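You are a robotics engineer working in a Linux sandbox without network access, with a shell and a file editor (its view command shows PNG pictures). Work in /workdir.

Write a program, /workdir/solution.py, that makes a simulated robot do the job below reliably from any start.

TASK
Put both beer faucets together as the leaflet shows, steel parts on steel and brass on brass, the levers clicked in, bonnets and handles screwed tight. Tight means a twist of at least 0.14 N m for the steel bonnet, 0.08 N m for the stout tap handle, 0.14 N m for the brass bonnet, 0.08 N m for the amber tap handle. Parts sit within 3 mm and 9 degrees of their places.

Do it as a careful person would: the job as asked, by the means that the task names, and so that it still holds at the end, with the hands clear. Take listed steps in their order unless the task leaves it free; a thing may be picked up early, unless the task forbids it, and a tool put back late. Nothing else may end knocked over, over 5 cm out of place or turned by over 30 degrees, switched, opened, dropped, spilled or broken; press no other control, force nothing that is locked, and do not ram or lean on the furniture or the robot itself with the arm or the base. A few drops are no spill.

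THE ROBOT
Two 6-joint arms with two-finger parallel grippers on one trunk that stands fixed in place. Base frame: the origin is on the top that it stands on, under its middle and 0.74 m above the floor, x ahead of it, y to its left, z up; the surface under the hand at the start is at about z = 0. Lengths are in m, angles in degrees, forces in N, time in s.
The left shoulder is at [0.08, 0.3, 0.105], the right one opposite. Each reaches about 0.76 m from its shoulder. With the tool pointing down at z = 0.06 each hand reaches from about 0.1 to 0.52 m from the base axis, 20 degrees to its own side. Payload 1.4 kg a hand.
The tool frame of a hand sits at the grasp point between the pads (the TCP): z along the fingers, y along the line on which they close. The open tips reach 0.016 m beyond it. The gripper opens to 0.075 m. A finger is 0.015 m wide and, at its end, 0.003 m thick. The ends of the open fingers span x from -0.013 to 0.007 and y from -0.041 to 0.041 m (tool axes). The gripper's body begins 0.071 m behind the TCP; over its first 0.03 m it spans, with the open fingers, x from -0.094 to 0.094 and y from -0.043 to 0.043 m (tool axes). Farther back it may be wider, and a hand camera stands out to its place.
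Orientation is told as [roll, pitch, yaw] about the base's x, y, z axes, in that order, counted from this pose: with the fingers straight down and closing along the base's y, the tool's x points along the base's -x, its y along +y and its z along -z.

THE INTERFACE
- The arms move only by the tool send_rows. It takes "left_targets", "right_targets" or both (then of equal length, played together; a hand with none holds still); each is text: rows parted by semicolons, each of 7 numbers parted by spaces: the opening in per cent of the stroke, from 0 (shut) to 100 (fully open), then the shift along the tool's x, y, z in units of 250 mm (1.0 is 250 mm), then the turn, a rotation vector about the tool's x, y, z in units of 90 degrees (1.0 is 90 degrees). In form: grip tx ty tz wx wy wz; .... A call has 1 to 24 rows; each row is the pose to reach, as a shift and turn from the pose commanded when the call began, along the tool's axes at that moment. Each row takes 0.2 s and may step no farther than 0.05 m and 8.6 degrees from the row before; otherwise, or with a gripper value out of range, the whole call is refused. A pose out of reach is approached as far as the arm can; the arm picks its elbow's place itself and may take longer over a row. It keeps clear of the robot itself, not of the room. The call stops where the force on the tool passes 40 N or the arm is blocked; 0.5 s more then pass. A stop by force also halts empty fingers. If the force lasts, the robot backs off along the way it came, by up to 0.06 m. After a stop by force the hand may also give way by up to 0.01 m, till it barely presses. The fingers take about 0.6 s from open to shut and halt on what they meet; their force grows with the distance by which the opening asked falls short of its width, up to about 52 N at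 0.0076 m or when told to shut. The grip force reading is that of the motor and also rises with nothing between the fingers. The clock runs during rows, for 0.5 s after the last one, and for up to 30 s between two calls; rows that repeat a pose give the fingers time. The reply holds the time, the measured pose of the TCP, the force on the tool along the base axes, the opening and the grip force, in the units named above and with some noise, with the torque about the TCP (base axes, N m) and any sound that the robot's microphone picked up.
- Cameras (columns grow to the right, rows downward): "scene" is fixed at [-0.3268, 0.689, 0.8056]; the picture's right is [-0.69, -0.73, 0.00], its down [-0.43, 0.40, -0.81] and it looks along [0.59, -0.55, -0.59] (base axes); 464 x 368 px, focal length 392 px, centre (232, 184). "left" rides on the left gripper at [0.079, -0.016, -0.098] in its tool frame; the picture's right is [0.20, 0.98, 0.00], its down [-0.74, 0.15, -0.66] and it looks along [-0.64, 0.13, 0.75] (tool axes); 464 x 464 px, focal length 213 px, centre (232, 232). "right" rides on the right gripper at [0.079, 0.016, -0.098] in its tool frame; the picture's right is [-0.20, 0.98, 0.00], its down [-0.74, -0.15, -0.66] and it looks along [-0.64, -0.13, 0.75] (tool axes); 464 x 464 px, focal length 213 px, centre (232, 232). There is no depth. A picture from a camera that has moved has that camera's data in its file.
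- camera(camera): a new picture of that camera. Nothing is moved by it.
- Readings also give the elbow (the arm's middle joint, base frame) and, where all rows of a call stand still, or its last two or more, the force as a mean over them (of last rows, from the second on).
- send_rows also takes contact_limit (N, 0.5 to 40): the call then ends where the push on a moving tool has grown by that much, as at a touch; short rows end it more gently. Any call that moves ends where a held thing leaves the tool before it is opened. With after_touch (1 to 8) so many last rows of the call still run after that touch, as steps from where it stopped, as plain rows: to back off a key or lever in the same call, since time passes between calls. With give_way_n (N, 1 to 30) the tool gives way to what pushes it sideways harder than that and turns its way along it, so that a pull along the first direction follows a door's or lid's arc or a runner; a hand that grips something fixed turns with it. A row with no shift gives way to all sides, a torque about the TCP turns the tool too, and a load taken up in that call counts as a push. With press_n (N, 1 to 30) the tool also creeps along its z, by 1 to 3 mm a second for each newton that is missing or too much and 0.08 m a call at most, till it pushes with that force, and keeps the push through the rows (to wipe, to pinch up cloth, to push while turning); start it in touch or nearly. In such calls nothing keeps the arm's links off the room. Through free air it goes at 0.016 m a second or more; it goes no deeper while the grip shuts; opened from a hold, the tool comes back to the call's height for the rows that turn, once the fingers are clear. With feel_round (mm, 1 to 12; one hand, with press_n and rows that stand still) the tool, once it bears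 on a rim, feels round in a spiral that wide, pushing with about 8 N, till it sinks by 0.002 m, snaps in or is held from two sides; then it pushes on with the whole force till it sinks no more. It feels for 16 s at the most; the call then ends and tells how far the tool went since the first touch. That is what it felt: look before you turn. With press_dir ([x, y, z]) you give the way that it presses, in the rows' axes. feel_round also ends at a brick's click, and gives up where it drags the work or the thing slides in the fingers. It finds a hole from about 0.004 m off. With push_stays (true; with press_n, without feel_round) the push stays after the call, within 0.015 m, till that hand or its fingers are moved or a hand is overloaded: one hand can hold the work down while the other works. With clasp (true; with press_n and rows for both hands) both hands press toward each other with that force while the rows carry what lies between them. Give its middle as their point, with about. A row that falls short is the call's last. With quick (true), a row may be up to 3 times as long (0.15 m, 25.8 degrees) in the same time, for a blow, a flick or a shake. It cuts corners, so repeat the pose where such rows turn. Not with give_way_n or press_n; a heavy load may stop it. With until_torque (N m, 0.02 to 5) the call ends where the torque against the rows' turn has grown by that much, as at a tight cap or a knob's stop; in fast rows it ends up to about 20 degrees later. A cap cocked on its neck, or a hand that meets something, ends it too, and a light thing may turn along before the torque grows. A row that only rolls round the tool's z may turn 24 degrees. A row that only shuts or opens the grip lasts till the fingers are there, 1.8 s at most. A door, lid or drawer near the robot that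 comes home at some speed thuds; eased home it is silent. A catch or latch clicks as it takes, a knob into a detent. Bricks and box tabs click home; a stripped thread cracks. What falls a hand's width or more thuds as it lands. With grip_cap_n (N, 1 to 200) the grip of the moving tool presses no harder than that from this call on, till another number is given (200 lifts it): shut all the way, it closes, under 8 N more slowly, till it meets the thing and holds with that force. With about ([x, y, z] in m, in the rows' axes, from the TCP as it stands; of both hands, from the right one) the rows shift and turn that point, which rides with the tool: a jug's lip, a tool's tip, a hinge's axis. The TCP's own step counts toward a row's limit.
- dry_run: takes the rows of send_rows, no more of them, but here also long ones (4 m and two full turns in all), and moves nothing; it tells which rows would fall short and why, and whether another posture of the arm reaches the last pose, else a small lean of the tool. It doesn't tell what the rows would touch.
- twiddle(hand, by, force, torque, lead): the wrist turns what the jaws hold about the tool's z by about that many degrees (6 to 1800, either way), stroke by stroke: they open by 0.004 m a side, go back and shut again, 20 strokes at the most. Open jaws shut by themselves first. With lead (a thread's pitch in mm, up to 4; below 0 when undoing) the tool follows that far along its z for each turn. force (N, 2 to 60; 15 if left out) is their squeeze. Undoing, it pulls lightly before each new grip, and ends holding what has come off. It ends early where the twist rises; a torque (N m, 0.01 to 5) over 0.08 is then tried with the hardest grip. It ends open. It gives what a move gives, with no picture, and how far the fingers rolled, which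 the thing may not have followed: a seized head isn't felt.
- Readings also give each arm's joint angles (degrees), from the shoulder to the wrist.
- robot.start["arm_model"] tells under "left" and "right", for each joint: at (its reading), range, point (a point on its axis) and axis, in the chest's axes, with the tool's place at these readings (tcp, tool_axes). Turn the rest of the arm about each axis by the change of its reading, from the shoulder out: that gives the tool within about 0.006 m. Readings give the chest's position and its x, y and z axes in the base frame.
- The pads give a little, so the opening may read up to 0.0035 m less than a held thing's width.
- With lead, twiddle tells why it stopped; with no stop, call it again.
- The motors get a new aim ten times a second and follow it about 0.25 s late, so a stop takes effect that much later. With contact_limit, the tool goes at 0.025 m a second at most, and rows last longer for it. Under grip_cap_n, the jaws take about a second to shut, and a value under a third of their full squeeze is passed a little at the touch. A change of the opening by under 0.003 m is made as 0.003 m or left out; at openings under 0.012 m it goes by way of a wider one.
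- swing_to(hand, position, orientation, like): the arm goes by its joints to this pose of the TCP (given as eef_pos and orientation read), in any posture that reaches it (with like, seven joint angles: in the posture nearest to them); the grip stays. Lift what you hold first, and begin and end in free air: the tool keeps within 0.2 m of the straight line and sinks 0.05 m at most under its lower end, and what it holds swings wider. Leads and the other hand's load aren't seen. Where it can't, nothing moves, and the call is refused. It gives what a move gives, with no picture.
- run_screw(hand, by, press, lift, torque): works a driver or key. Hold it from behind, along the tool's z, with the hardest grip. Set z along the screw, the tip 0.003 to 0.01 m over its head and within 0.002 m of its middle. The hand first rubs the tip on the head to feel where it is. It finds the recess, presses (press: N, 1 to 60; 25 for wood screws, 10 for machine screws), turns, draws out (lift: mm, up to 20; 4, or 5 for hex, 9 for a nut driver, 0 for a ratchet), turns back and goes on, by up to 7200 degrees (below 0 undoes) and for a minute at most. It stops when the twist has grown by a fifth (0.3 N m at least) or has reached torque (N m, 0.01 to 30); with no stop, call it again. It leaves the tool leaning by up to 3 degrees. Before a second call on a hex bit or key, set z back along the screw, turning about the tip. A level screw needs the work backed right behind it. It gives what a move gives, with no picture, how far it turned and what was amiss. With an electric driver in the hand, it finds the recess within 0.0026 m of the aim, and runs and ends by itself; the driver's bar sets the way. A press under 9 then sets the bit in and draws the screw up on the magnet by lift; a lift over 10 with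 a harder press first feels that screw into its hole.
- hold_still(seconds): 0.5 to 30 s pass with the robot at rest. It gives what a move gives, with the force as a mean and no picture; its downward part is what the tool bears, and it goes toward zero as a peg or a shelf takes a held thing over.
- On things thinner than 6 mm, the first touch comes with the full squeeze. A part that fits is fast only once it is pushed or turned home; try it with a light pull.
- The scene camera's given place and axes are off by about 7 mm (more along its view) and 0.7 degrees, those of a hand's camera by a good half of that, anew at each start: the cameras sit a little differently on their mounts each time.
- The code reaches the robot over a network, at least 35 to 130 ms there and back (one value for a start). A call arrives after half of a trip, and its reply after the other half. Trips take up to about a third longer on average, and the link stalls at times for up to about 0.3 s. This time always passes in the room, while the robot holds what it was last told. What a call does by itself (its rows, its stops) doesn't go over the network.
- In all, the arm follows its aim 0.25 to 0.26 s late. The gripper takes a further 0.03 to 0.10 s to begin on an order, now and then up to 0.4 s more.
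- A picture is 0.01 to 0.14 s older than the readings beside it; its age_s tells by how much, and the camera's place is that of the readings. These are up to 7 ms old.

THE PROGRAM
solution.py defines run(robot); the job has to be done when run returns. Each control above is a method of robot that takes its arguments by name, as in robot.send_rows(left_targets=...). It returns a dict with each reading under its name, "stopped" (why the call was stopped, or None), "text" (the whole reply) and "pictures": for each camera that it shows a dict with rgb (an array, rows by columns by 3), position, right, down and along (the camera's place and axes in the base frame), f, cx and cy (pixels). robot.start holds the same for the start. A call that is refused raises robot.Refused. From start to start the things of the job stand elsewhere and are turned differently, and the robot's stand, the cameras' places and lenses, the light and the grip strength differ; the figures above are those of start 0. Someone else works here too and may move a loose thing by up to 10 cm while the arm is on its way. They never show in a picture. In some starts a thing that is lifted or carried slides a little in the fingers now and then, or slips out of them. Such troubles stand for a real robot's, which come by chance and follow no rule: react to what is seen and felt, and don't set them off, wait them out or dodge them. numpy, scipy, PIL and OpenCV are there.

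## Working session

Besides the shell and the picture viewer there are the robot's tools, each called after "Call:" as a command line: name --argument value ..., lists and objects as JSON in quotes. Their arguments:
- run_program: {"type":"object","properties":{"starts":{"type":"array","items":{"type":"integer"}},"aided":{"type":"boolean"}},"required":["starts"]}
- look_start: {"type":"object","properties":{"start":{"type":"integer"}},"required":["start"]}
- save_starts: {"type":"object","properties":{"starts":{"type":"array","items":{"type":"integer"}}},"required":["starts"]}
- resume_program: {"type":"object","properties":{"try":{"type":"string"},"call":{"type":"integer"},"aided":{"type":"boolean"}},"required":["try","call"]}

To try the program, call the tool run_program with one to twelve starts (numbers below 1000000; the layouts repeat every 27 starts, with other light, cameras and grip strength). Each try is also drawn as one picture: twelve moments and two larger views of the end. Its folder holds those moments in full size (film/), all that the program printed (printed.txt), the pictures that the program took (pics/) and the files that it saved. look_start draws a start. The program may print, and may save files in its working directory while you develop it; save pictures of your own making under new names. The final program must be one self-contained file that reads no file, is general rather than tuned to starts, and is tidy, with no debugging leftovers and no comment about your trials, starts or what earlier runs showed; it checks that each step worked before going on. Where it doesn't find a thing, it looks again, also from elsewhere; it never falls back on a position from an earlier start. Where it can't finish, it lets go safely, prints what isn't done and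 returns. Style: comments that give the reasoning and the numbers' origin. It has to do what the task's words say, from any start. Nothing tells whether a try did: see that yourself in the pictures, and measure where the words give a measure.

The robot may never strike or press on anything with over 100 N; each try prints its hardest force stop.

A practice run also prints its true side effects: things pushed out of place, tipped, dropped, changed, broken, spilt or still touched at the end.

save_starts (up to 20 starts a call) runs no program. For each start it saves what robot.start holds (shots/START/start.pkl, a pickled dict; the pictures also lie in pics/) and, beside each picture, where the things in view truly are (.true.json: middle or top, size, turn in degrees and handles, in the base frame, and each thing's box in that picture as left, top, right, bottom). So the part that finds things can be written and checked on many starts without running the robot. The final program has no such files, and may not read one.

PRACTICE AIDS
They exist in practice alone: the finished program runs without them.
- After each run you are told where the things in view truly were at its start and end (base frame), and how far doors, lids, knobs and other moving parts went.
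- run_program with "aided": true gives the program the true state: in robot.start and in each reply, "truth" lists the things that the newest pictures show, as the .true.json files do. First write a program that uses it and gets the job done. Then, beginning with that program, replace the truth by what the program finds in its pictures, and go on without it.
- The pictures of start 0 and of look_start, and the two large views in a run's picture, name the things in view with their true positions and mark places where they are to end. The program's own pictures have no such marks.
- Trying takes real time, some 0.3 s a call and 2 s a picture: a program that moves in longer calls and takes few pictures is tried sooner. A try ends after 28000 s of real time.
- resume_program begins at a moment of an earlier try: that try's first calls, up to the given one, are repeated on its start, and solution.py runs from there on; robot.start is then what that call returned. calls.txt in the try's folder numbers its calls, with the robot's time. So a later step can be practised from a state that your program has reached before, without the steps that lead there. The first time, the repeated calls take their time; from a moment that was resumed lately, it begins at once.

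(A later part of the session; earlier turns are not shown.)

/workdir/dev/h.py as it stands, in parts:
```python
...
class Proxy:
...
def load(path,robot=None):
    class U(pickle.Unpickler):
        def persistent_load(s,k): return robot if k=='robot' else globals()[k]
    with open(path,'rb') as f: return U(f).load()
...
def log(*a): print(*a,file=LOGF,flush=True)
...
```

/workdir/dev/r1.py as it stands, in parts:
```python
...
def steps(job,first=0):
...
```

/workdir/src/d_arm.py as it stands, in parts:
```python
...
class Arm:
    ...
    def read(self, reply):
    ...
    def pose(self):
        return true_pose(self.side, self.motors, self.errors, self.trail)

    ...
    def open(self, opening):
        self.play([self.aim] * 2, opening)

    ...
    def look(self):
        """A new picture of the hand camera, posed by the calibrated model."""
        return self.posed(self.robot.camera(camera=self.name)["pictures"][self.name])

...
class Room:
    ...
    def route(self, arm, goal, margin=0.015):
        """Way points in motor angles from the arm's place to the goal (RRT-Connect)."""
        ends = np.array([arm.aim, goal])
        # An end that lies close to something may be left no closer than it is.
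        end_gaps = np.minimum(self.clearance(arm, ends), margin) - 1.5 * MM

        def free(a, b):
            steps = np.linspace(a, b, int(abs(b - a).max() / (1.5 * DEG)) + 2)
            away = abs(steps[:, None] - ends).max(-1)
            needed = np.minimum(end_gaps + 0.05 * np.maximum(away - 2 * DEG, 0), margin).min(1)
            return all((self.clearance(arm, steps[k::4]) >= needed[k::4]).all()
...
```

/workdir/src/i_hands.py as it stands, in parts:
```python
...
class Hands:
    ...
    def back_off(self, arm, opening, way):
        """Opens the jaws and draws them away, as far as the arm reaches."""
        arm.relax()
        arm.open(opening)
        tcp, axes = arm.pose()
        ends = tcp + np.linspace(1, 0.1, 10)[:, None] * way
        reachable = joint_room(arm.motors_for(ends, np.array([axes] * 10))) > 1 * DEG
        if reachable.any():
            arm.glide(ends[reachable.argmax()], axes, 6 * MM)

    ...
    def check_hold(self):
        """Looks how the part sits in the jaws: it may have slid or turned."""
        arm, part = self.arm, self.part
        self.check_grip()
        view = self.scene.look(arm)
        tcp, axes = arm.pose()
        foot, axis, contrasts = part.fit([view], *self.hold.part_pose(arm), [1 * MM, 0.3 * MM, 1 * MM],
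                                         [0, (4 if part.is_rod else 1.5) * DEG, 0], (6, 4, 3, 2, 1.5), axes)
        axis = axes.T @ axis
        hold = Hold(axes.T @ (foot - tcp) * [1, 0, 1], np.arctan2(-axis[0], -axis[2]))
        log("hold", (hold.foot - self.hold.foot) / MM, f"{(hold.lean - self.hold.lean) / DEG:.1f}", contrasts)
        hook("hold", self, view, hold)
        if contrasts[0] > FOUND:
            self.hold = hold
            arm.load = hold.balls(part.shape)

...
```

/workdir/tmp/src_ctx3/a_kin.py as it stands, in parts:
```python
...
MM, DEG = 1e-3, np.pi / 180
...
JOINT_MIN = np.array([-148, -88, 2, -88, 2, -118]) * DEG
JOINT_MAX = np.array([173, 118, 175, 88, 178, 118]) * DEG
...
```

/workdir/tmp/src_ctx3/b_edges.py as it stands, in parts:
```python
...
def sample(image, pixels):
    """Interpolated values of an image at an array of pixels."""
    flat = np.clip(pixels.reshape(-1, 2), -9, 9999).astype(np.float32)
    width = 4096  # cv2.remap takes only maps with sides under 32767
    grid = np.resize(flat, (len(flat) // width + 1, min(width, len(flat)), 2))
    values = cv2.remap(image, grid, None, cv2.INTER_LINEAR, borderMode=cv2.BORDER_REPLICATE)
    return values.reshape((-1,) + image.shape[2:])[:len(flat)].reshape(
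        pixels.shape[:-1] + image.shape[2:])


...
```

View /workdir/tmp/m.png

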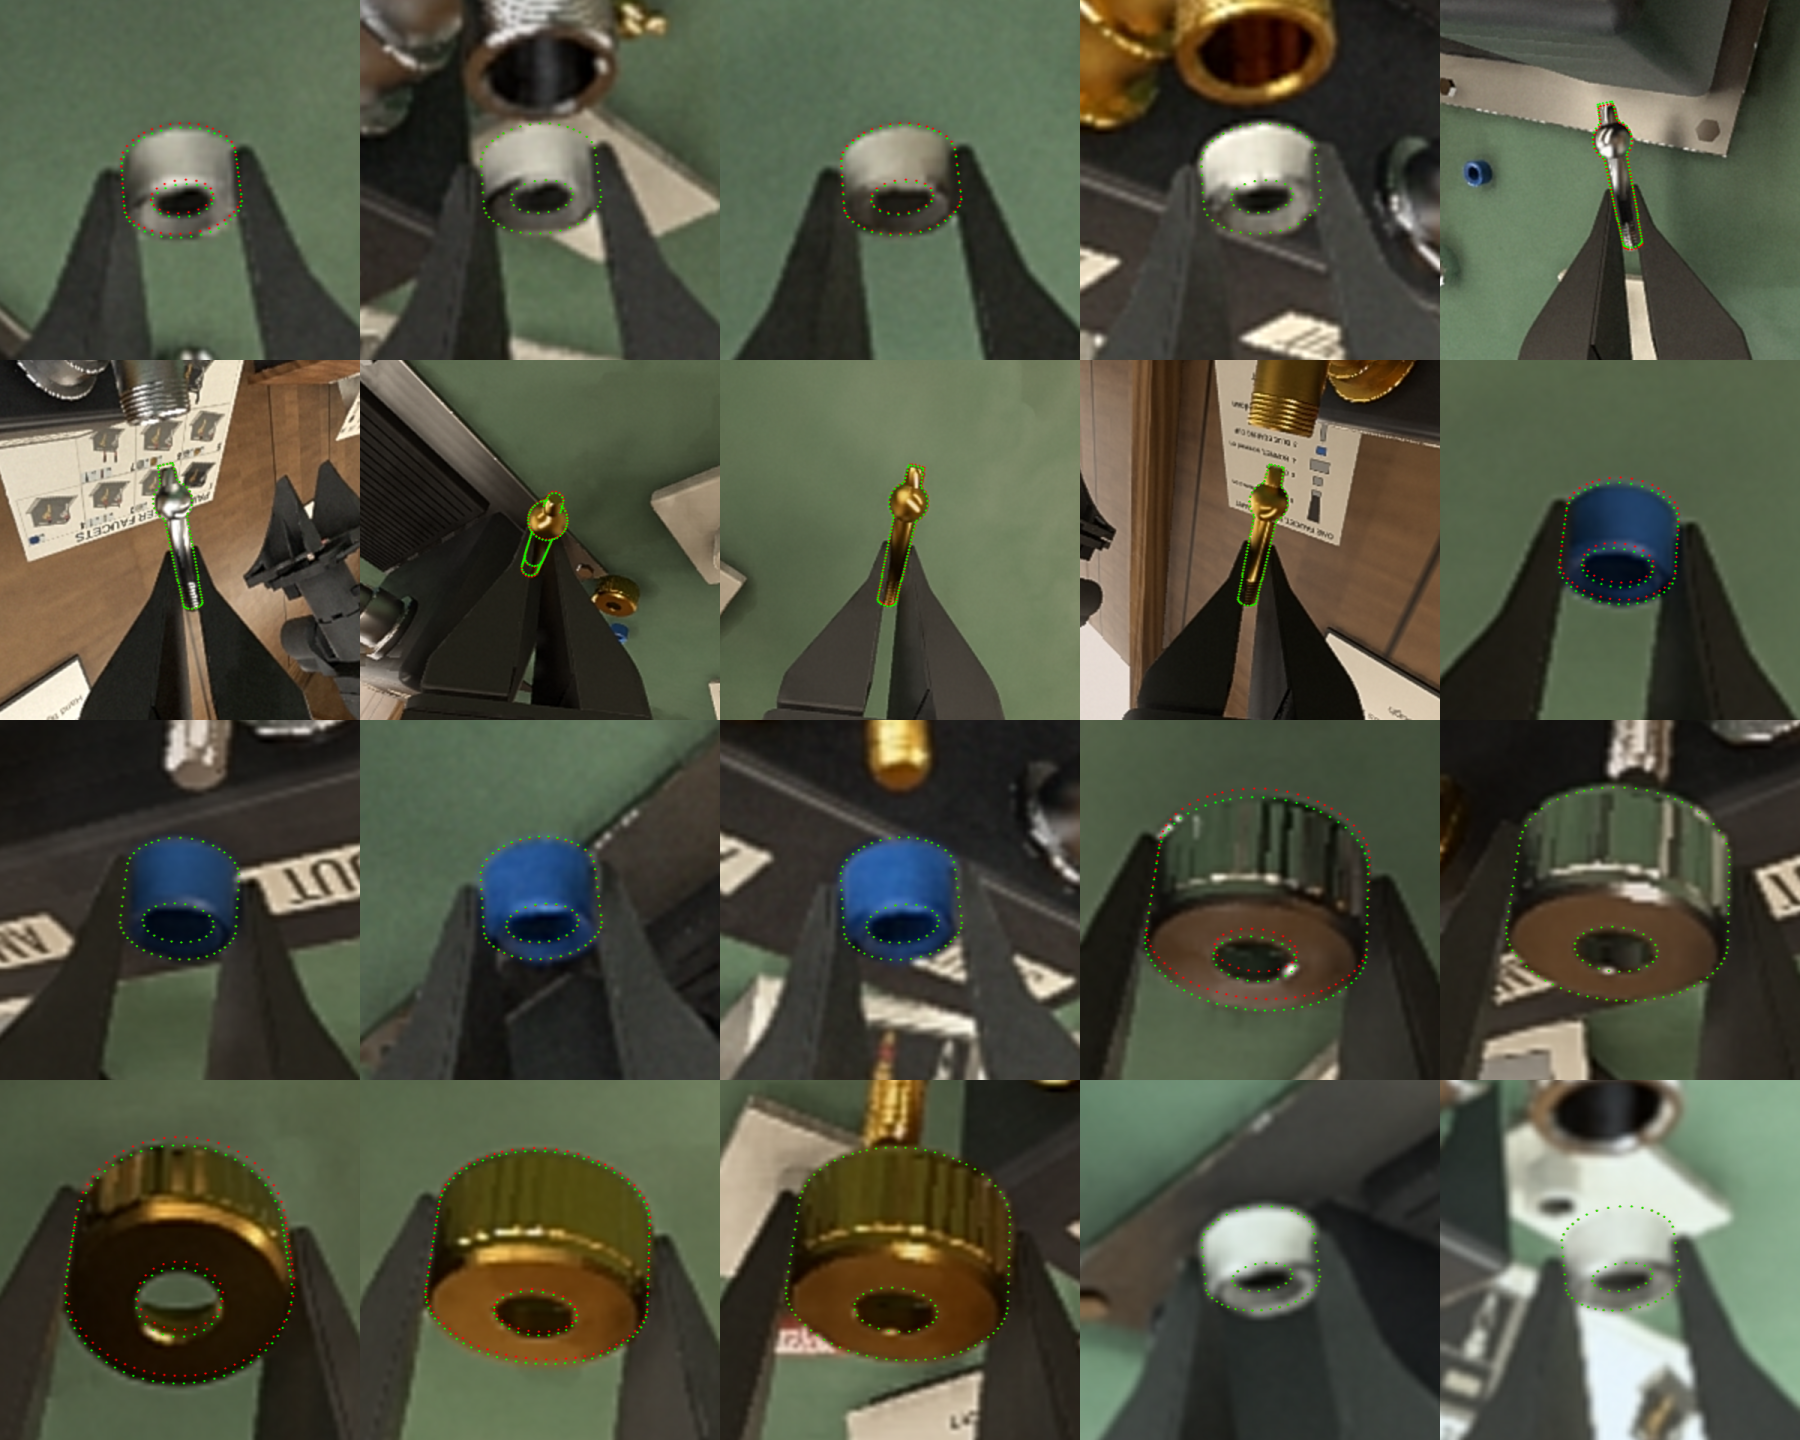

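```bash
cd /workdir && python3 - <<'EOF'
def sub(f,a,b,n=1):
    s=open(f).read(); assert a in s,(f,a); open(f,'w').write(s.replace(a,b) if n==0 else s.replace(a,b,n))
sub('src/b_edges.py','''    grid = np.resize(flat, (len(flat) // width + 1, min(width, len(flat)), 2))
''','''    grid = np.resize(flat, (len(flat) // width + 1, np.clip(len(flat), 1, width), 2))
''')
sub('src/d_arm.py',"ends = np.array([arm.aim, goal])","ends = np.clip([arm.aim, goal], JOINT_MIN + 1 * DEG, JOINT_MAX - 1 * DEG)")
sub('src/i_hands.py',"np.array([axes] * 10))) > 1 * DEG","np.array([axes] * 10))) > 2 * DEG")
sub('src/i_hands.py','''        view = self.scene.look(arm)
        tcp, axes = arm.pose()
''','''        view = self.scene.look(arm)
        view.blocked[:] = 0
        tcp, axes = arm.pose()
''')
EOF
cat > dev/sub.py <<'EOF'
def sub(f,a,b,n=1):
    f='/workdir/'+f; s=open(f).read(); assert a in s,(f,a); open(f,'w').write(s.replace(a,b) if n==0 else s.replace(a,b,n))
def cut(f,a,b,new):
    f='/workdir/'+f; s=open(f).read(); i=s.index(a); j=s.index(b,i) if b else len(s); open(f,'w').write(s[:i]+new+s[j:])
EOF
cat > dev/res.sh <<'EOF'
#!/bin/bash
# res.sh TRY N [extra file]: build a solution that resumes from checkpoint N of that try
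cd /workdir; cat > tmp/res.py <<EOT
def run(robot):
    r=Proxy(robot); job,r.n,r.truth=load('/workdir/runs/$1/ck$2.pkl',r); steps(job,$2)
EOT
dev/mk.sh dev/r1.py tmp/res.py $3; grep "^CK $2 " runs/$1/log.txt
EOF
chmod +x dev/res.sh; dev/res.sh 035_start0 8
```

```text
CK 8 685
```

Call:
resume_program --try "035_start0" --call 685 --aided true

```text
start 0: the program ran to its end; ended at 1352 s after 100 calls; force stops 0; side effects: faucet handle0 is still touched; picture: runs/036_start0/film.png
truly, at the start (base frame, m): bearing cup middle [0.45, 0.145, 0.006], turned -171.0 degrees; lever seat middle [0.326, -0.376, 0.005], turned -149.0 degrees; steel lever middle [0.339, -0.099, 0.009], turned -74.0 degrees; steel bonnet middle [0.179, -0.209, 0.009], turned 149.0 degrees; stout tap handle middle [0.168, 0.202, 0.012], turned -19.0 degrees; brass lever middle [0.295, 0.218, 0.007], turned -65.0 degrees; brass bonnet middle [0.394, 0.18, 0.009], turned -73.0 degrees; amber tap handle middle [0.402, -0.305, 0.011], turned -30.0 degrees; drying board middle [0.36, 0.305, 0.014], turned -90.0 degrees; drying board middle [0.338, -0.228, 0.014], turned -76.0 degrees; faucet parts card middle [0.581, -0.264, 0.142], turned -99.0 degrees; leaflet middle [0.597, 0.41, 0.133], turned -77.0 degrees
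truly, at the end (base frame, m): steel collar middle [0.235, 0.11, 0.147], turned 1.0 degrees; brass collar middle [0.235, -0.011, 0.147], turned 71.0 degrees; steel lever middle [0.235, 0.11, 0.136], turned -111.0 degrees; steel bonnet middle [0.235, 0.11, 0.132], turned 166.0 degrees; stout tap handle middle [0.237, 0.11, 0.213], turned -40.0 degrees; brass lever middle [0.235, -0.01, 0.136], turned 150.0 degrees; brass bonnet middle [0.235, -0.01, 0.132], turned -110.0 degrees; amber tap handle middle [0.402, -0.305, 0.011], turned -30.0 degrees; drying board middle [0.338, -0.228, 0.014], turned -76.0 degrees; drying board middle [0.36, 0.305, 0.014], turned -90.0 degrees; faucet parts card middle [0.581, -0.264, 0.142], turned -99.0 degrees
CK handle 036_start0 call 785 t 1351.6
```

```bash
cd /workdir && ls && ls src dev ck runs | head -150 && wc -l src/*
```

```text
__pycache__
ck
dev
pics
runs
shots
solution.py
src
start0
tmp
ck:
bonnet4_1.pkl
collar_1.pkl
handle_0.pkl
sc_0.pkl
sc_1.pkl
sc_10.pkl
sc_11.pkl
sc_12.pkl
sc_13.pkl
sc_2.pkl
sc_3.pkl
sc_5.pkl
sc_6.pkl
sc_8.pkl
sc_9.pkl
sur_0.pkl
sur_1.pkl
sur_10.pkl
sur_11.pkl
sur_12.pkl
sur_13.pkl
sur_2.pkl
sur_3.pkl
sur_5.pkl
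sur_6.pkl
sur_8.pkl
sur_9.pkl

dev:
an1.py
an10.py
an11.py
an12.py
an2.py
an3.py
an4.py
an5.py
an6.py
an7.py
an8.py
an9.py
base0.py
dry.py
dry2.py
errfit.py
g1.py
gfit.py
h.py
kba.py
kba2.py
kin.py
kp.py
lib.py
mk.sh
mont.py
ortho.py
plot.py
r1.py
reach.py
res.sh
sba.py
sfit.py
sfit2.py
sfm.py
shp.py
shp2.py
sub.py
t1.py
t2.py
t3.py
t4.py
t_cal.py
t_sur.py
x0.py
x1.py

runs:
002_start1
003_start1
004_start1
005_start1
005_start2
005_start6
006_start2
007_start2
008_start1
008_start2
008_start6
009_start0
009_start1
009_start6
010_start0
010_start1
011_start0
012_start0
013_start0
014_start0
014_start1
015_start0
016_start0
016_start1
017_start0
018_start0
019_start0
020_start0
021_start1
022_start1
023_start1
024_start1
025_start1
026_start1
027_start1
028_start5
029_start0
029_start1
029_start10
029_start11
029_start12
029_start13
029_start2
029_start3
029_start4
029_start6
029_start8
029_start9
030_start4
031_start4
032_start1
033_start1
034_start1
035_start0
035_start12
036_start0

src:
a_kin.py
b_edges.py
c_models.py
c_shapes.py
d_arm.py
e_calib.py
f_find.py
g_scene.py
h_plan.py
i_hands.py
j_job.py
   151 src/a_kin.py
   184 src/b_edges.py
   207 src/c_models.py
    97 src/c_shapes.py
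   395 src/d_arm.py
   158 src/e_calib.py
   297 src/f_find.py
   207 src/g_scene.py
   207 src/h_plan.py
   173 src/i_hands.py
   216 src/j_job.py
  2292 total
```

```bash
cd /workdir && cat src/j_job.py
```

```text
# ======================================================================================
# The job
# ======================================================================================

# Where to try next when a part catches on the mouth (mm; first along the hand's facing,
# the way that its camera judges worst). The fits and their chamfers allow about 1.3 mm.
OFFSETS = np.array([(0, 0), (1.8, 0), (-1.8, 0), (0, 1.8), (0, -1.8), (3.3, 1.2), (-3.3, -1.2),
                    (-2.7, 2), (2.7, -2), (1, 3.4), (-1, -3.4), (5, 0), (-5, 0)]) * MM


class Job:
    def __init__(self, robot):
        self.scene = Scene(robot)
        self.room, self.arms = self.scene.room, self.scene.arms
        self.hands = Hands(self.scene)
        self.planner = self.hands.planner
        self.faucets = []

    def look_over(self):
        scene = self.scene
        views = scene.calibrate()
        place, axes = stand_frame(scene.calibration.stand)
        self.faucets = [Faucet("steel", "stout", place + axes @ NECK_RIM),
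                        Faucet("brass", "amber", place + axes @ (NECK_RIM * [1, -1, 1]))]
        scene.take_stock(scene.survey(TABLE_SPOTS, views))

    def part_for(self, kind, faucet):
        owner = {"seat": ("first", "second"), "cup": ("first", "second"), "handle": (faucet.beer,)}
        names = [f"{name} {kind}" for name in owner.get(kind, (faucet.metal,))]
        parts = [part for part in self.scene.parts if part.name in names and part.faucet in (None, faucet)]
        return min(parts, key=lambda part: -1 if part.faucet else np.inf if part.foot is None
                   else level_distance(part.foot, faucet.rim))

    def bring_over(self, faucet, screwed):
        """Carries the part in hand over its faucet. Gives the hand's facing there."""
        hands = self.hands
        arm, part, fitting = hands.arm, hands.part, FITTINGS[hands.part.shape]
        for _ in range(8):
            comfort = self.planner.ways_on(arm, hands.hold, part, faucet, hands.width)
            # The middle of a free range is the surest; a screw wants room to turn clockwise.
            merit = sum(np.roll(np.maximum(comfort, 0), k) for k in range(-2, 9 if screwed else 3))
            k = np.where(comfort > 0, merit * np.sqrt(np.maximum(comfort, 0)), -1).argmax()
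            if comfort[k] <= 0:
                break
            tcp, axes = hands.hold.tool(faucet.at(fitting.end + 4 * MM), FACINGS[k])
            arrived = hands.approach(arm, tcp, axes, (fitting.top - fitting.end + 11 * MM) * UP)
            hands.check_grip()
            if arrived:
                return FACINGS[k]
        raise Trouble(f"the {part.name} can't be brought over the {faucet.metal} faucet")

    def lower(self, faucet, facing):
        """Lowers the part in hand into the neck or over the lever, feeling for the opening."""
        hands = self.hands
        arm, hold, fitting = hands.arm, hands.hold, FITTINGS[hands.part.shape]
        probe = min(7 * MM, fitting.mouth - fitting.end)

        def pose(height):
            return hold.tool(faucet.at(height) + turn(2, facing) @ np.r_[offset, 0], facing)

        def reached():
            return hold.part_pose(arm)[0][2] - faucet.rim[2]

        def sink(height, enough, push):
            # Aiming 2.5 mm too low presses with about 1 N.
            arm.glide(*pose(height - 2.5 * MM), 2 * MM)
            log("sink", offset / MM, turn(2, -facing) @ (hold.part_pose(arm)[0] - faucet.rim) / MM)
            if reached() > enough:
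                arm.play(arm.pushing(arm.motors_for(*pose(reached())), push) + DITHER)
                log("shake", turn(2, -facing) @ (hold.part_pose(arm)[0] - faucet.rim) / MM)
            return reached() < enough

        for offset in OFFSETS:
            clear = fitting.top if offset is OFFSETS[0] or not offset.any() else fitting.mouth
            arm.glide(*pose(clear + 3.5 * MM), 3 * MM)
            arm.settle(*pose(clear + 3.5 * MM), hold.foot, 0.5 * MM)
            if sink(fitting.mouth - probe, fitting.mouth - 0.55 * probe, 2.5):
                break
            arm.shift(4 * MM * UP)
            hands.check_grip()
        else:
            arm.glide(*pose(fitting.top + 15 * MM))
            raise Trouble(f"the {hands.part.name} won't go on")
        if fitting.end < fitting.mouth - probe:
            offset = OFFSETS[0]
            sink(fitting.end, fitting.end + 2 * MM, 3.5)
        return reached()

    def let_go(self, faucet, height):
        hands = self.hands
        arm, part, hold = hands.arm, hands.part, hands.hold
        hands.forget()
        part.faucet = faucet
        self.scene.put(part, faucet.at(height))
        self.withdraw(arm, hold, hands.width + 10 * MM, faucet)

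    def withdraw(self, arm, hold, opening, faucet):
        tcp, axes = arm.pose()
        tops = [part.foot[2] + part.shape.length for part in self.scene.parts if part.faucet is faucet]
        way = -40 * MM * axes[:, 2] if hold.lean > 40 * DEG else np.maximum(
            max(tops + [faucet.rim[2]]) + 25 * MM - tcp[2], 20 * MM) * unit(UP - axes[:, 2])
        self.hands.back_off(arm, opening, way)

    def regrip(self, part, holds, width, turning):
        """Sets open jaws round a part on a faucet. Gives the arm, the hold and the free facings."""
        faucet, height, opening = part.faucet, part.foot[2] - part.faucet.rim[2], width + 11 * MM
        for _ in range(8):
            options = []
            for arm in self.arms.values():
                for rank, hold in enumerate(holds):
                    heights = height + np.array([0, 4 * MM] if turning else [-12 * MM, 15 * MM])
                    comfort = self.planner.at_faucet(arm, hold, faucet, heights, opening, [part.name])
                    facings = widest_run(comfort > 0.12)
                    merit = len(facings) if turning else 20 * comfort.max()
                    nearness = level_distance(arm.pose()[0], faucet.rim) < 0.1
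                    if len(facings) > 3 * turning:
                        options.append((merit - rank + 2 * nearness, arm, hold, facings))
            if not options:
                break
            _, arm, hold, facings = max(options, key=lambda option: option[0])
            facing = facings[len(facings) // 2]
            tcp, axes = hold.tool(part.foot, facing)
            if self.hands.approach(arm, tcp, axes, -35 * MM * axes[:, 2], opening):
                arm.glide(tcp, axes)
                arm.settle(tcp, axes, TIP_CORNERS.mean(0), 0.8 * MM)
                return arm, hold, facings
        raise Trouble(f"no hand can get at the {part.name} on its faucet")

    def click(self, part):
        """Presses a lever that stands in its neck straight down till it snaps in."""
        faucet, fitting = part.faucet, FITTINGS[LEVER]
        holds = [Hold.from_end(lean * DEG, 45 * MM) for lean in (22, 29, 36)]
        arm, hold, _ = self.regrip(part, holds, 9 * MM, False)
        arm.shut(45)
        if not grips(arm, 9 * MM):
            self.withdraw(arm, hold, 24 * MM, faucet)
            part.faucet = None
            raise Lost(f"the {part.name} has left its neck", faucet.rim)
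        start, pushes = arm.motors.copy(), [0]
        arm.heard.clear()
        # The catch takes at 15 to 18 N.
        for push in (8, 12, 15, 18, 21, 24, 28):
            arm.play([arm.pushing(start, force) for force in np.linspace(pushes[-1], push, 4)])
            pushes.append(push)
            log("push", push, (hold.part_pose(arm)[0] - faucet.rim) / MM, arm.heard[-1])
            if "snap" in "".join(arm.heard):
                break
        clicked = "snap" in "".join(arm.heard)
        arm.follow([arm.motors])
        if clicked:
            self.scene.put(part, faucet.at(fitting.home))
        self.withdraw(arm, hold, 24 * MM, faucet)
        if not clicked:
            raise Trouble(f"the {part.name} didn't click")

    def stroke(self, arm, hold, foot, first, last, push=0.0):
        """Swings the hand about a part's axis. Gives the twist (N m) that it ends with."""
        facings = np.linspace(first, last, int(abs(last - first) / (5.5 * DEG)) + 2)[1:]
        arm.trace(*hold.tool(foot, facings), push)
        behind = (arm.aim - arm.pushing(arm.motors, push)) * STIFFNESS
        hook("stroke", arm, hold, foot, last, behind)
        return (abs(behind[5]) - FRICTION[5] * STIFFNESS[5]) / np.cos(hold.lean)

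    def screw(self, part, holds, width, force):
        faucet = part.faucet
        arm, hold, facings = self.regrip(part, holds, width, True)
        opening, turned = width + 10 * MM, 0
        self.stroke(arm, hold, part.foot, facings[len(facings) // 2], facings[0])
        while turned < 10 * 2 * np.pi:
            arm.shut(force)
            twist = self.stroke(arm, hold, part.foot, facings[0], facings[-1], 1.5)
            turned += facings[0] - facings[-1]
            log(f"turned {turned / DEG:.0f} twist {twist:.2f} width {arm.width / MM:.1f}", arm.heard[-1])
            arm.play([arm.motors_for(*hold.tool(part.foot, facings[-1]))] * 2, opening)
            if twist > 0.16:
                break
            self.stroke(arm, hold, part.foot, facings[-1], facings[0])
        self.scene.put(part, faucet.at(FITTINGS[part.shape].home))
        self.withdraw(arm, hold, opening, faucet)

    def place(self, part, faucet):
        self.hands.fetch(part, faucet)
        fitting = FITTINGS[part.shape]
        facing = self.bring_over(faucet, part.shape is HANDLE)
        hook("over", self, faucet)
        height = self.lower(faucet, facing)
        hook("lowered", self, faucet, facing)
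        self.let_go(faucet, fitting.end if part.shape in (LEVER, BONNET) else fitting.home)

    def fit(self, kind, faucet):
        scene = self.scene
        for attempt in range(6):
            part = self.part_for(kind, faucet)
            try:
                if part.faucet is None:
                    if part.foot is None:
                        scene.take_stock(scene.survey(TABLE_SPOTS))
                    self.place(part, faucet)
                if kind == "lever":
                    self.click(part)
                if kind == "bonnet":
                    self.screw(part, [Hold.from_end(lean * DEG, 4 * MM) for lean in (22, 15, 30)], 31 * MM, 20)
                return
            except Lost as lost:
                log(lost)
                scene.put(part, None)
                scene.look_round(lost.place)
        raise Trouble("too many attempts")


def widest_run(free):
    """The longest run of free FACINGS, clockwise; 150 degrees at most."""
    runs = [np.argmin(np.r_[np.roll(free[::-1], k + 1)[:21], False]) for k in range(len(free))]
    return FACINGS[np.argmax(runs)] - 7.5 * DEG * np.arange(max(runs))
```

```bash
cd /workdir && cat src/i_hands.py
```

```text
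# ======================================================================================
# Taking parts and putting them down
# ======================================================================================

class Lost(Trouble):
    """A part isn't where it was thought to be, or something unknown lies beside it."""

    def __init__(self, message, place):
        super().__init__(message)
        self.place = place


def grips(arm, width):
    """Whether the shut jaws are as wide as the part; the pads give by up to 3.5 mm."""
    return -3.7 * MM < arm.width - width < 2.5 * MM


class Hands:
    def __init__(self, scene):
        self.scene, self.room, self.arms = scene, scene.room, scene.arms
        self.planner = Planner(scene)
        self.arm = self.part = self.hold = self.width = None  # of the part in hand

    def approach(self, arm, tcp, axes, way_back, opening=None):
        """Goes to a pose short of this one, and tells whether the robot would go on to it."""
        self.room.park(self.arms[-arm.side])
        try:
            self.room.travel(arm, arm.motors_for(tcp + way_back, axes), opening)
            if arm.balks_at([arm.motors_for(tcp, axes)]) is None:
                return True
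        except Trouble as trouble:
            log(trouble)
        self.planner.spurn(arm, tcp, axes)
        return False

    def take(self, part, arm, faucet):
        """Picks a part up after a close look; with a faucet, in a way that suits it."""
        scene = self.scene
        self.room.park(self.arms[-arm.side])
        views = scene.close_views(arm, part)
        if views and not scene.refit(part, views, either_way=True):
            raise Lost(f"the {part.name} isn't where it lay", part.middle())
        for _ in range(6):
            pick = next(iter(self.planner.picks(part, [arm], faucet)), None)
            if pick is None:
                return None
            if self.approach(arm, *pick.tool(part), LIFT * UP, pick.opening):
                break
        else:
            return None
        views.append(scene.look(arm))
        if not scene.refit(part, views):
            raise Lost(f"the {part.name} was moved", part.middle())
        self.reach_down(part, pick, views)
        arm.shut(FITTINGS[part.shape].force)
        if not grips(arm, pick.width):
            missed = Lost(f"the jaws missed the {part.name} ({arm.width / MM:.1f} mm)", part.middle())
            self.back_off(arm, pick.opening, LIFT * UP)
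            raise missed
        tcp, axes = arm.pose()
        # The jaws centre a round part between them, and turn it square to themselves.
        axis = axes.T @ part.axis
        hold = Hold(axes.T @ (part.foot - tcp) * [1, 0, 1], np.arctan2(-axis[0], -axis[2]))
        self.arm, self.part, self.hold, self.width = arm, part, hold, arm.width
        arm.load = hold.balls(part.shape)
        scene.put(part, None)
        arm.shift(LIFT * UP)
        self.check_hold()
        return pick

    def reach_down(self, part, pick, views):
        """Brings the open jaws round a part. The table, where it is felt, corrects its height."""
        arm = pick.arm
        tcp, axes = pick.tool(part)
        tips = (TIP_CORNERS @ axes.T)[:, 2].min() - abs(axes[2, 1]) * pick.opening / 2
        above = tcp[2] + tips - part.lowest()
        arm.glide(tcp + (part.shape.radius + 6 * MM) * UP, axes, 6 * MM)
        arm.settle(tcp + (part.shape.radius + 6 * MM) * UP, axes, TIP_CORNERS.mean(0), 1.5 * MM)
        under = [tcp + TIP_CORNERS @ axes.T + side * pick.opening / 2 * axes[:, 1] for side in (-1, 1)]
        if part.lowest() < 3.5 * MM and self.room.distance(np.array(under), [part.name]).min() > 5 * MM:
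            arm.glide(tcp - (above + 4.5 * MM) * UP, axes, 2.5 * MM)
            now, now_axes = arm.pose()
            felt = now[2] + (TIP_CORNERS @ now_axes.T)[:, 2].min() - abs(axes[2, 1]) * pick.opening / 2
            log(f"felt {felt / MM:.1f} seen {part.lowest() / MM:.1f}")
            if felt > part.lowest() + 4.5 * MM:
                self.back_off(arm, pick.opening, LIFT * UP)
                raise Lost(f"something is in the way beside the {part.name}", part.middle())
            self.scene.put(part, part.foot + (felt - part.lowest()) * UP, part.axis)
            if not part.is_rod:
                self.scene.refit(part, views, (3, 2, 1.5), 0.1 * MM)
            tcp, axes = pick.tool(part)
        arm.glide(tcp, axes, 2.5 * MM)
        arm.settle(tcp, axes, TIP_CORNERS.mean(0), 0.7 * MM)

    def back_off(self, arm, opening, way):
        """Opens the jaws and draws them away, as far as the arm reaches."""
        arm.relax()
        arm.open(opening)
        tcp, axes = arm.pose()
        ends = tcp + np.linspace(1, 0.1, 10)[:, None] * way
        reachable = joint_room(arm.motors_for(ends, np.array([axes] * 10))) > 2 * DEG
        if reachable.any():
            arm.glide(ends[reachable.argmax()], axes, 6 * MM)

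    def forget(self):
        self.arm.load = NO_LOAD
        self.arm = self.part = self.hold = None

    def check_grip(self):
        if self.arm.width < self.width - 3 * MM:
            lost = Lost(f"the {self.part.name} slipped out", self.hold.part_pose(self.arm)[0])
            self.forget()
            raise lost

    def check_hold(self):
        """Looks how the part sits in the jaws: it may have slid or turned."""
        arm, part = self.arm, self.part
        self.check_grip()
        view = self.scene.look(arm)
        view.blocked[:] = 0
        tcp, axes = arm.pose()
        foot, axis, contrasts = part.fit([view], *self.hold.part_pose(arm), [1 * MM, 0.3 * MM, 1 * MM],
                                         [0, (4 if part.is_rod else 1.5) * DEG, 0], (6, 4, 3, 2, 1.5), axes)
        axis = axes.T @ axis
        hold = Hold(axes.T @ (foot - tcp) * [1, 0, 1], np.arctan2(-axis[0], -axis[2]))
        log("hold", (hold.foot - self.hold.foot) / MM, f"{(hold.lean - self.hold.lean) / DEG:.1f}", contrasts)
        hook("hold", self, view, hold)
        if contrasts[0] > FOUND:
            self.hold = hold
            arm.load = hold.balls(part.shape)

    def set_aside(self, part, pick, faucet):
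        """Puts the part in hand on the bare mat, where it is easier to take."""
        arm, hold = self.arm, self.hold
        pick.hold = hold
        part.foot, part.axis = hold.part_pose(arm)
        part.axis = unit(part.axis)
        for foot, axis, spin in self.planner.resting_places(part, pick, faucet):
            tcp, axes = hold.tool(foot, spin, part_frame(axis))
            if self.approach(arm, tcp, axes, LIFT * UP):
                break
        else:
            part.foot = None
            raise Trouble(f"there is no room to put the {part.name} down")
        part.foot = None
        self.check_grip()
        arm.glide(tcp + 6 * MM * UP, axes, 6 * MM)
        arm.glide(tcp - 2 * MM * UP, axes, 2 * MM)
        self.scene.put(part, hold.part_pose(arm)[0] * [1, 1, 0] + foot[2] * UP, axis)
        self.forget()
        self.back_off(arm, pick.opening, LIFT * UP)

    def fetch(self, part, faucet):
        """Ends with the part in hand, held so that it can be brought to the faucet."""
        for _ in range(5):
            onward = faucet
            picks = self.planner.picks(part, self.arms.values(), faucet)
            if not picks or picks[0].merit < 0.15:
                aside = self.planner.picks(part, self.arms.values())
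                if aside and (not picks or aside[0].merit > picks[0].merit + 0.25):
                    picks, onward = aside, None
            if not picks:
                raise Trouble(f"no hand can get at the {part.name}")
            log(part.name, picks[0].arm.name, f"lean {picks[0].hold.lean / DEG:.0f} merit {picks[0].merit:.2f}",
                "" if onward else "aside")
            pick = self.take(part, picks[0].arm, onward)
            if pick and onward:
                return
            if pick:
                self.set_aside(part, pick, faucet)
        raise Trouble(f"the {part.name} can't be taken in a way that suits its faucet")
```

```bash
cd /workdir && cat src/h_plan.py
```

```text
# ======================================================================================
# Holds, and which of them lead from where a part lies to its place on a faucet
# ======================================================================================

TIP_CORNERS = np.array([(5.6, 0, 15.6), (-7, 0, 15.6)]) * MM  # as the table feels them
FACINGS = np.arange(-180, 180, 7.5) * DEG
LIFT = 45 * MM  # from a part on the table up to where the arm may travel


class Hold:
    """How a part sits in the jaws: its foot in the tool frame, and the lean that stands it up."""

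    def __init__(self, foot, lean):
        self.foot, self.lean = foot, lean
        self.axis = np.array([-np.sin(lean), 0, -np.cos(lean)])

    @staticmethod
    def from_end(lean, gap):
        """The fingers reach down a part till `gap` above its foot."""
        hold = Hold(np.array([-0.7 + 4 * np.sin(lean), 0, 15.6]) * MM, lean)
        return Hold(hold.foot + (hold.gap() - gap) * hold.axis, lean)

    @staticmethod
    def from_side(lean, height, depth):
        """The fingers cross a part at this height and reach `depth` past its axis."""
        hold = Hold(TIP_CORNERS.mean(0), lean)
        across = np.sign(lean) * np.array([-np.cos(lean), 0, np.sin(lean)])
        beyond = ((TIP_CORNERS - hold.foot) @ across).max()
        return Hold(hold.foot + (beyond - depth) * across - height * hold.axis, lean)

    def gap(self):
        return ((TIP_CORNERS - self.foot) @ self.axis).min()

    def tool(self, foot, facing, frame=np.eye(3)):
        """The tool's pose with the part's foot there and its axis along the frame's z."""
        axes = frame @ tool_axes(facing, self.lean)
        tcp = foot - axes @ self.foot
        return tcp, np.broadcast_to(axes, tcp.shape + (3,))

    def part_pose(self, arm):
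        tcp, axes = arm.pose()
        return tcp + axes @ self.foot, axes @ self.axis

    def balls(self, shape):
        if shape.length < 0.03:
            return np.array([[*(self.foot + shape.length / 2 * self.axis),
                              np.hypot(shape.radius, shape.length / 2) - 1 * MM]])
        heights = np.linspace(3 * MM, shape.length - 4 * MM, 9)
        return np.c_[self.foot + heights[:, None] * self.axis, shape.radius_at(heights)]


class Fitting:
    """How a kind of part goes on. Heights are of its foot, in mm above the neck's rim.

    top: what it has to clear; mouth: where it catches if it is off centre; end: how far it
    goes in by itself; home: where it belongs. `force` is the grip that carries it.
    """

    def __init__(self, top, mouth, end, home, force):
        self.top, self.mouth, self.end, self.home = np.array([top, mouth, end, home]) * MM
        self.force = force


STEM = 35.4  # the top of a lever that is clicked in
FITTINGS = {SEAT: Fitting(0, 0, -3.1, -25.4, 25), LEVER: Fitting(0, 0, -12.5, -25.4, 40),
            CUP: Fitting(STEM, STEM, -3.1, -7.5, 25), BONNET: Fitting(STEM, STEM - 13, -4, -8, 25),
            COLLAR: Fitting(STEM, STEM, 9.3, 9.3, 25), HANDLE: Fitting(STEM, STEM, 30, 23.3, 40)}
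RING_GAP = 3.1 * MM  # a ring stands out this far under the fingertips


class Faucet:
    def __init__(self, metal, beer, rim):
        self.metal, self.beer, self.rim = metal, beer, rim

    def at(self, height):
        return self.rim + np.multiply.outer(height, UP)


class Pick:
    """A way to take a part: by this arm with this hold, from this side of it."""

    def __init__(self, arm, hold, spin, width, opening, merit):
        self.arm, self.hold, self.spin, self.merit = arm, hold, spin, merit
        self.width, self.opening = width, opening

    def tool(self, part):
        return self.hold.tool(part.foot, self.spin, part_frame(part.axis))


def part_frame(axis):
    """Axes with z along a part; where it lies, x points down."""
    if axis[2] > 0.7:
        return from_rotvec(np.cross(UP, axis))
    down = unit(axis * axis[2] - UP)
    return np.stack([down, np.cross(axis, down), axis], 1)


def holds_for(part):
    """Holds that the table allows, each with its spins, the part's width there and a merit.

    The camera on one side and the gripper's body on the other let the tool lean from -28 to
    38 degrees over the table.
    """
    shape = part.shape
    if part.axis[2] > 0.7:
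        # At the necks the wrist's range asks for some 22 degrees.
        return [(Hold.from_end(lean * DEG, RING_GAP), FACINGS, 2 * shape.radius, -abs(lean - 22) / 80)
                for lean in (22, 29, 36, 12, 0, -12, -22)]
    # A lever by its stem, a handle near its middle: lower down, the fingers would meet the faucet.
    height, depth = {LEVER: (38 * MM, 3.8 * MM), HANDLE: (55 * MM, 7.5 * MM)}.get(
        shape, (shape.length / 2, 4 * MM))
    heights = height + np.array([0, 8, -8, 16, -16])[:1 + 2 * part.is_rod + 2 * (shape is HANDLE)] * MM
    spins = np.array([0, -8, 8, -16, 16]) * DEG
    return [(Hold.from_side(lean * DEG, at, depth), spins + np.pi * (lean < 0),
             2 * shape.radius_at(at), -abs(abs(lean) - 64) / 200 - abs(at - height) / (80 * MM))
            for lean in (64, 72, 81, 90, 102, 115, -64, -77, -90, -102, -115) for at in heights]


class Planner:
    def __init__(self, scene):
        self.scene, self.room = scene, scene.room
        self.spurned = {side: np.zeros((0, 6)) for side in scene.arms}  # postures that failed

    def spurn(self, arm, tcp, axes):
        self.spurned[arm.side] = np.r_[self.spurned[arm.side], [arm.motors_for(tcp, axes)]]

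    def comfort(self, arm, tcps, axes, opening, ignore=()):
        """How well (up to 1; under 0: not at all) the arm can take each row of tool poses."""
        motors = arm.motors_for(tcps, axes)
        merit = np.minimum((joint_room(motors) - 2.5 * DEG) / (12 * DEG), 1).min(-1)
        for posture in self.spurned[arm.side]:
            merit[(abs(motors - posture).max(-1) < 9 * DEG).any(-1)] = -1
        usable = merit > 0
        gaps = self.room.clearance(arm, motors[usable].reshape(-1, 6), opening, NO_LOAD, ignore, True)
        gaps = gaps.reshape(-1, motors.shape[-2]).min(-1)
        # Near the ends of the wrist's sway, small moves of the tool take large ones of the joints.
        sway = abs(motors[usable, :, 4] - np.pi / 2).max(-1)
        merit[usable] = np.minimum(merit[usable], gaps / (6 * MM)) * (1 - (sway / 1.6)**2)
        return merit

    def at_faucet(self, arm, hold, faucet, heights, opening, ignore=()):
        """The comfort of each of FACINGS, with the held part's foot at these heights."""
        tcps, axes = hold.tool(faucet.at(np.array(heights)), FACINGS[:, None])
        return self.comfort(arm, tcps, axes, opening, ignore)

    def ways_on(self, arm, hold, part, faucet, width):
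        fitting = FITTINGS[part.shape]
        heights = fitting.top + 15 * MM, fitting.end + 4 * MM
        return self.at_faucet(arm, hold, faucet, heights, width + 8 * MM, [part.name])

    def picks(self, part, arms, faucet=None, ignore=(), known=None):
        """Ways to take a part, best first; with a faucet, only those that bring it there."""
        picks, known = [], {} if known is None else known
        for hold, spins, width, merit in holds_for(part):
            tcps, axes = hold.tool(part.foot, spins[:, None], part_frame(part.axis))
            tcps = tcps + np.array([[0], [LIFT / 3], [LIFT]]) * UP
            for arm in arms:
                key = arm.side, hold.lean, *hold.foot
                if faucet and key not in known:
                    known[key] = self.ways_on(arm, hold, part, faucet, width).max()
                onward = known[key] if faucet and hold.lean > 0 else -1 if faucet else 1
                for slack in (13 * MM, 7 * MM) if onward > 0 else ():
                    comfort = self.comfort(arm, tcps, np.broadcast_to(axes, tcps.shape + (3,)),
                                           width + slack, [part.name, *ignore])
                    worth = (np.sqrt(np.maximum(comfort, 0) * onward) + merit - 0.25 * (slack < 0.01)
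                             - (part.axis[2] < 0.7) * abs(np.sin(spins)))
                    picks += [Pick(arm, hold, spins[k], width, width + slack, worth[k])
                              for k in np.flatnonzero(comfort > 0)]
        return sorted(picks, key=lambda pick: -pick.merit)

    def resting_places(self, part, pick, faucet):
        """Poses on the bare mat, best first, that a held part can be brought to.

        With a faucet, only those from which it can then be taken straight there.
        """
        arm, room, known = pick.arm, self.room, {}
        spots = TABLE_SPOTS[::7]
        free = room.distance(spots, [part.name], 0.1) - part.is_rod * part.shape.length / 2
        away = level_distance(spots, arm_foot(arm.side))
        merit = (np.minimum(free, 0.06) - 0.3 * abs(away - 0.24)
                 - 0.05 * level_distance(spots, part.middle()))
        usable = (free > 0.025) & (spots[:, 0] > 0.08) & (abs(spots[:, 1]) < 0.42)
        ghost = copy.copy(part)
        for spot in spots[usable][np.argsort(-merit[usable])][:40]:
            outward = azimuth(spot - arm_foot(arm.side))
            for yaw in outward + np.array([0, 30, -30, 60, -60, 90, -90, 120, -120]) * DEG:
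                ghost.foot, ghost.axis = resting_pose(part, spot, yaw)
                spin = yaw if ghost.axis[2] > 0.7 else np.pi * (pick.hold.lean < 0)
                tcp, axes = pick.hold.tool(ghost.foot, spin, part_frame(ghost.axis))
                if (self.comfort(arm, tcp + np.array([[[0], [LIFT]]]) * UP, np.array([[axes] * 2]),
                                 pick.opening, [part.name])[0] > 0.25
                        and (not faucet or any(onward.merit > 0.4 for onward in self.picks(
                            ghost, self.scene.arms.values(), faucet, known=known)[:1]))):
                    yield ghost.foot, ghost.axis, spin


def resting_pose(part, spot, yaw):
    """Foot and axis of a part that rests on the mat, a rod with its top toward `yaw`."""
    if part.axis[2] > 0.7:
        return spot * [1, 1, 0], UP
    # A lever rests on its ball and its top end, a handle on its ferrule and its belly.
    slope, height = {LEVER: (-4.2 * DEG, 8.8 * MM), HANDLE: (3 * DEG, 9 * MM)}.get(
        part.shape, (0, part.shape.radius))
    axis = heading(yaw) * np.cos(slope) + UP * np.sin(slope)
    return spot * [1, 1, 0] + height * UP - part.shape.length / 2 * heading(yaw), axis
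```

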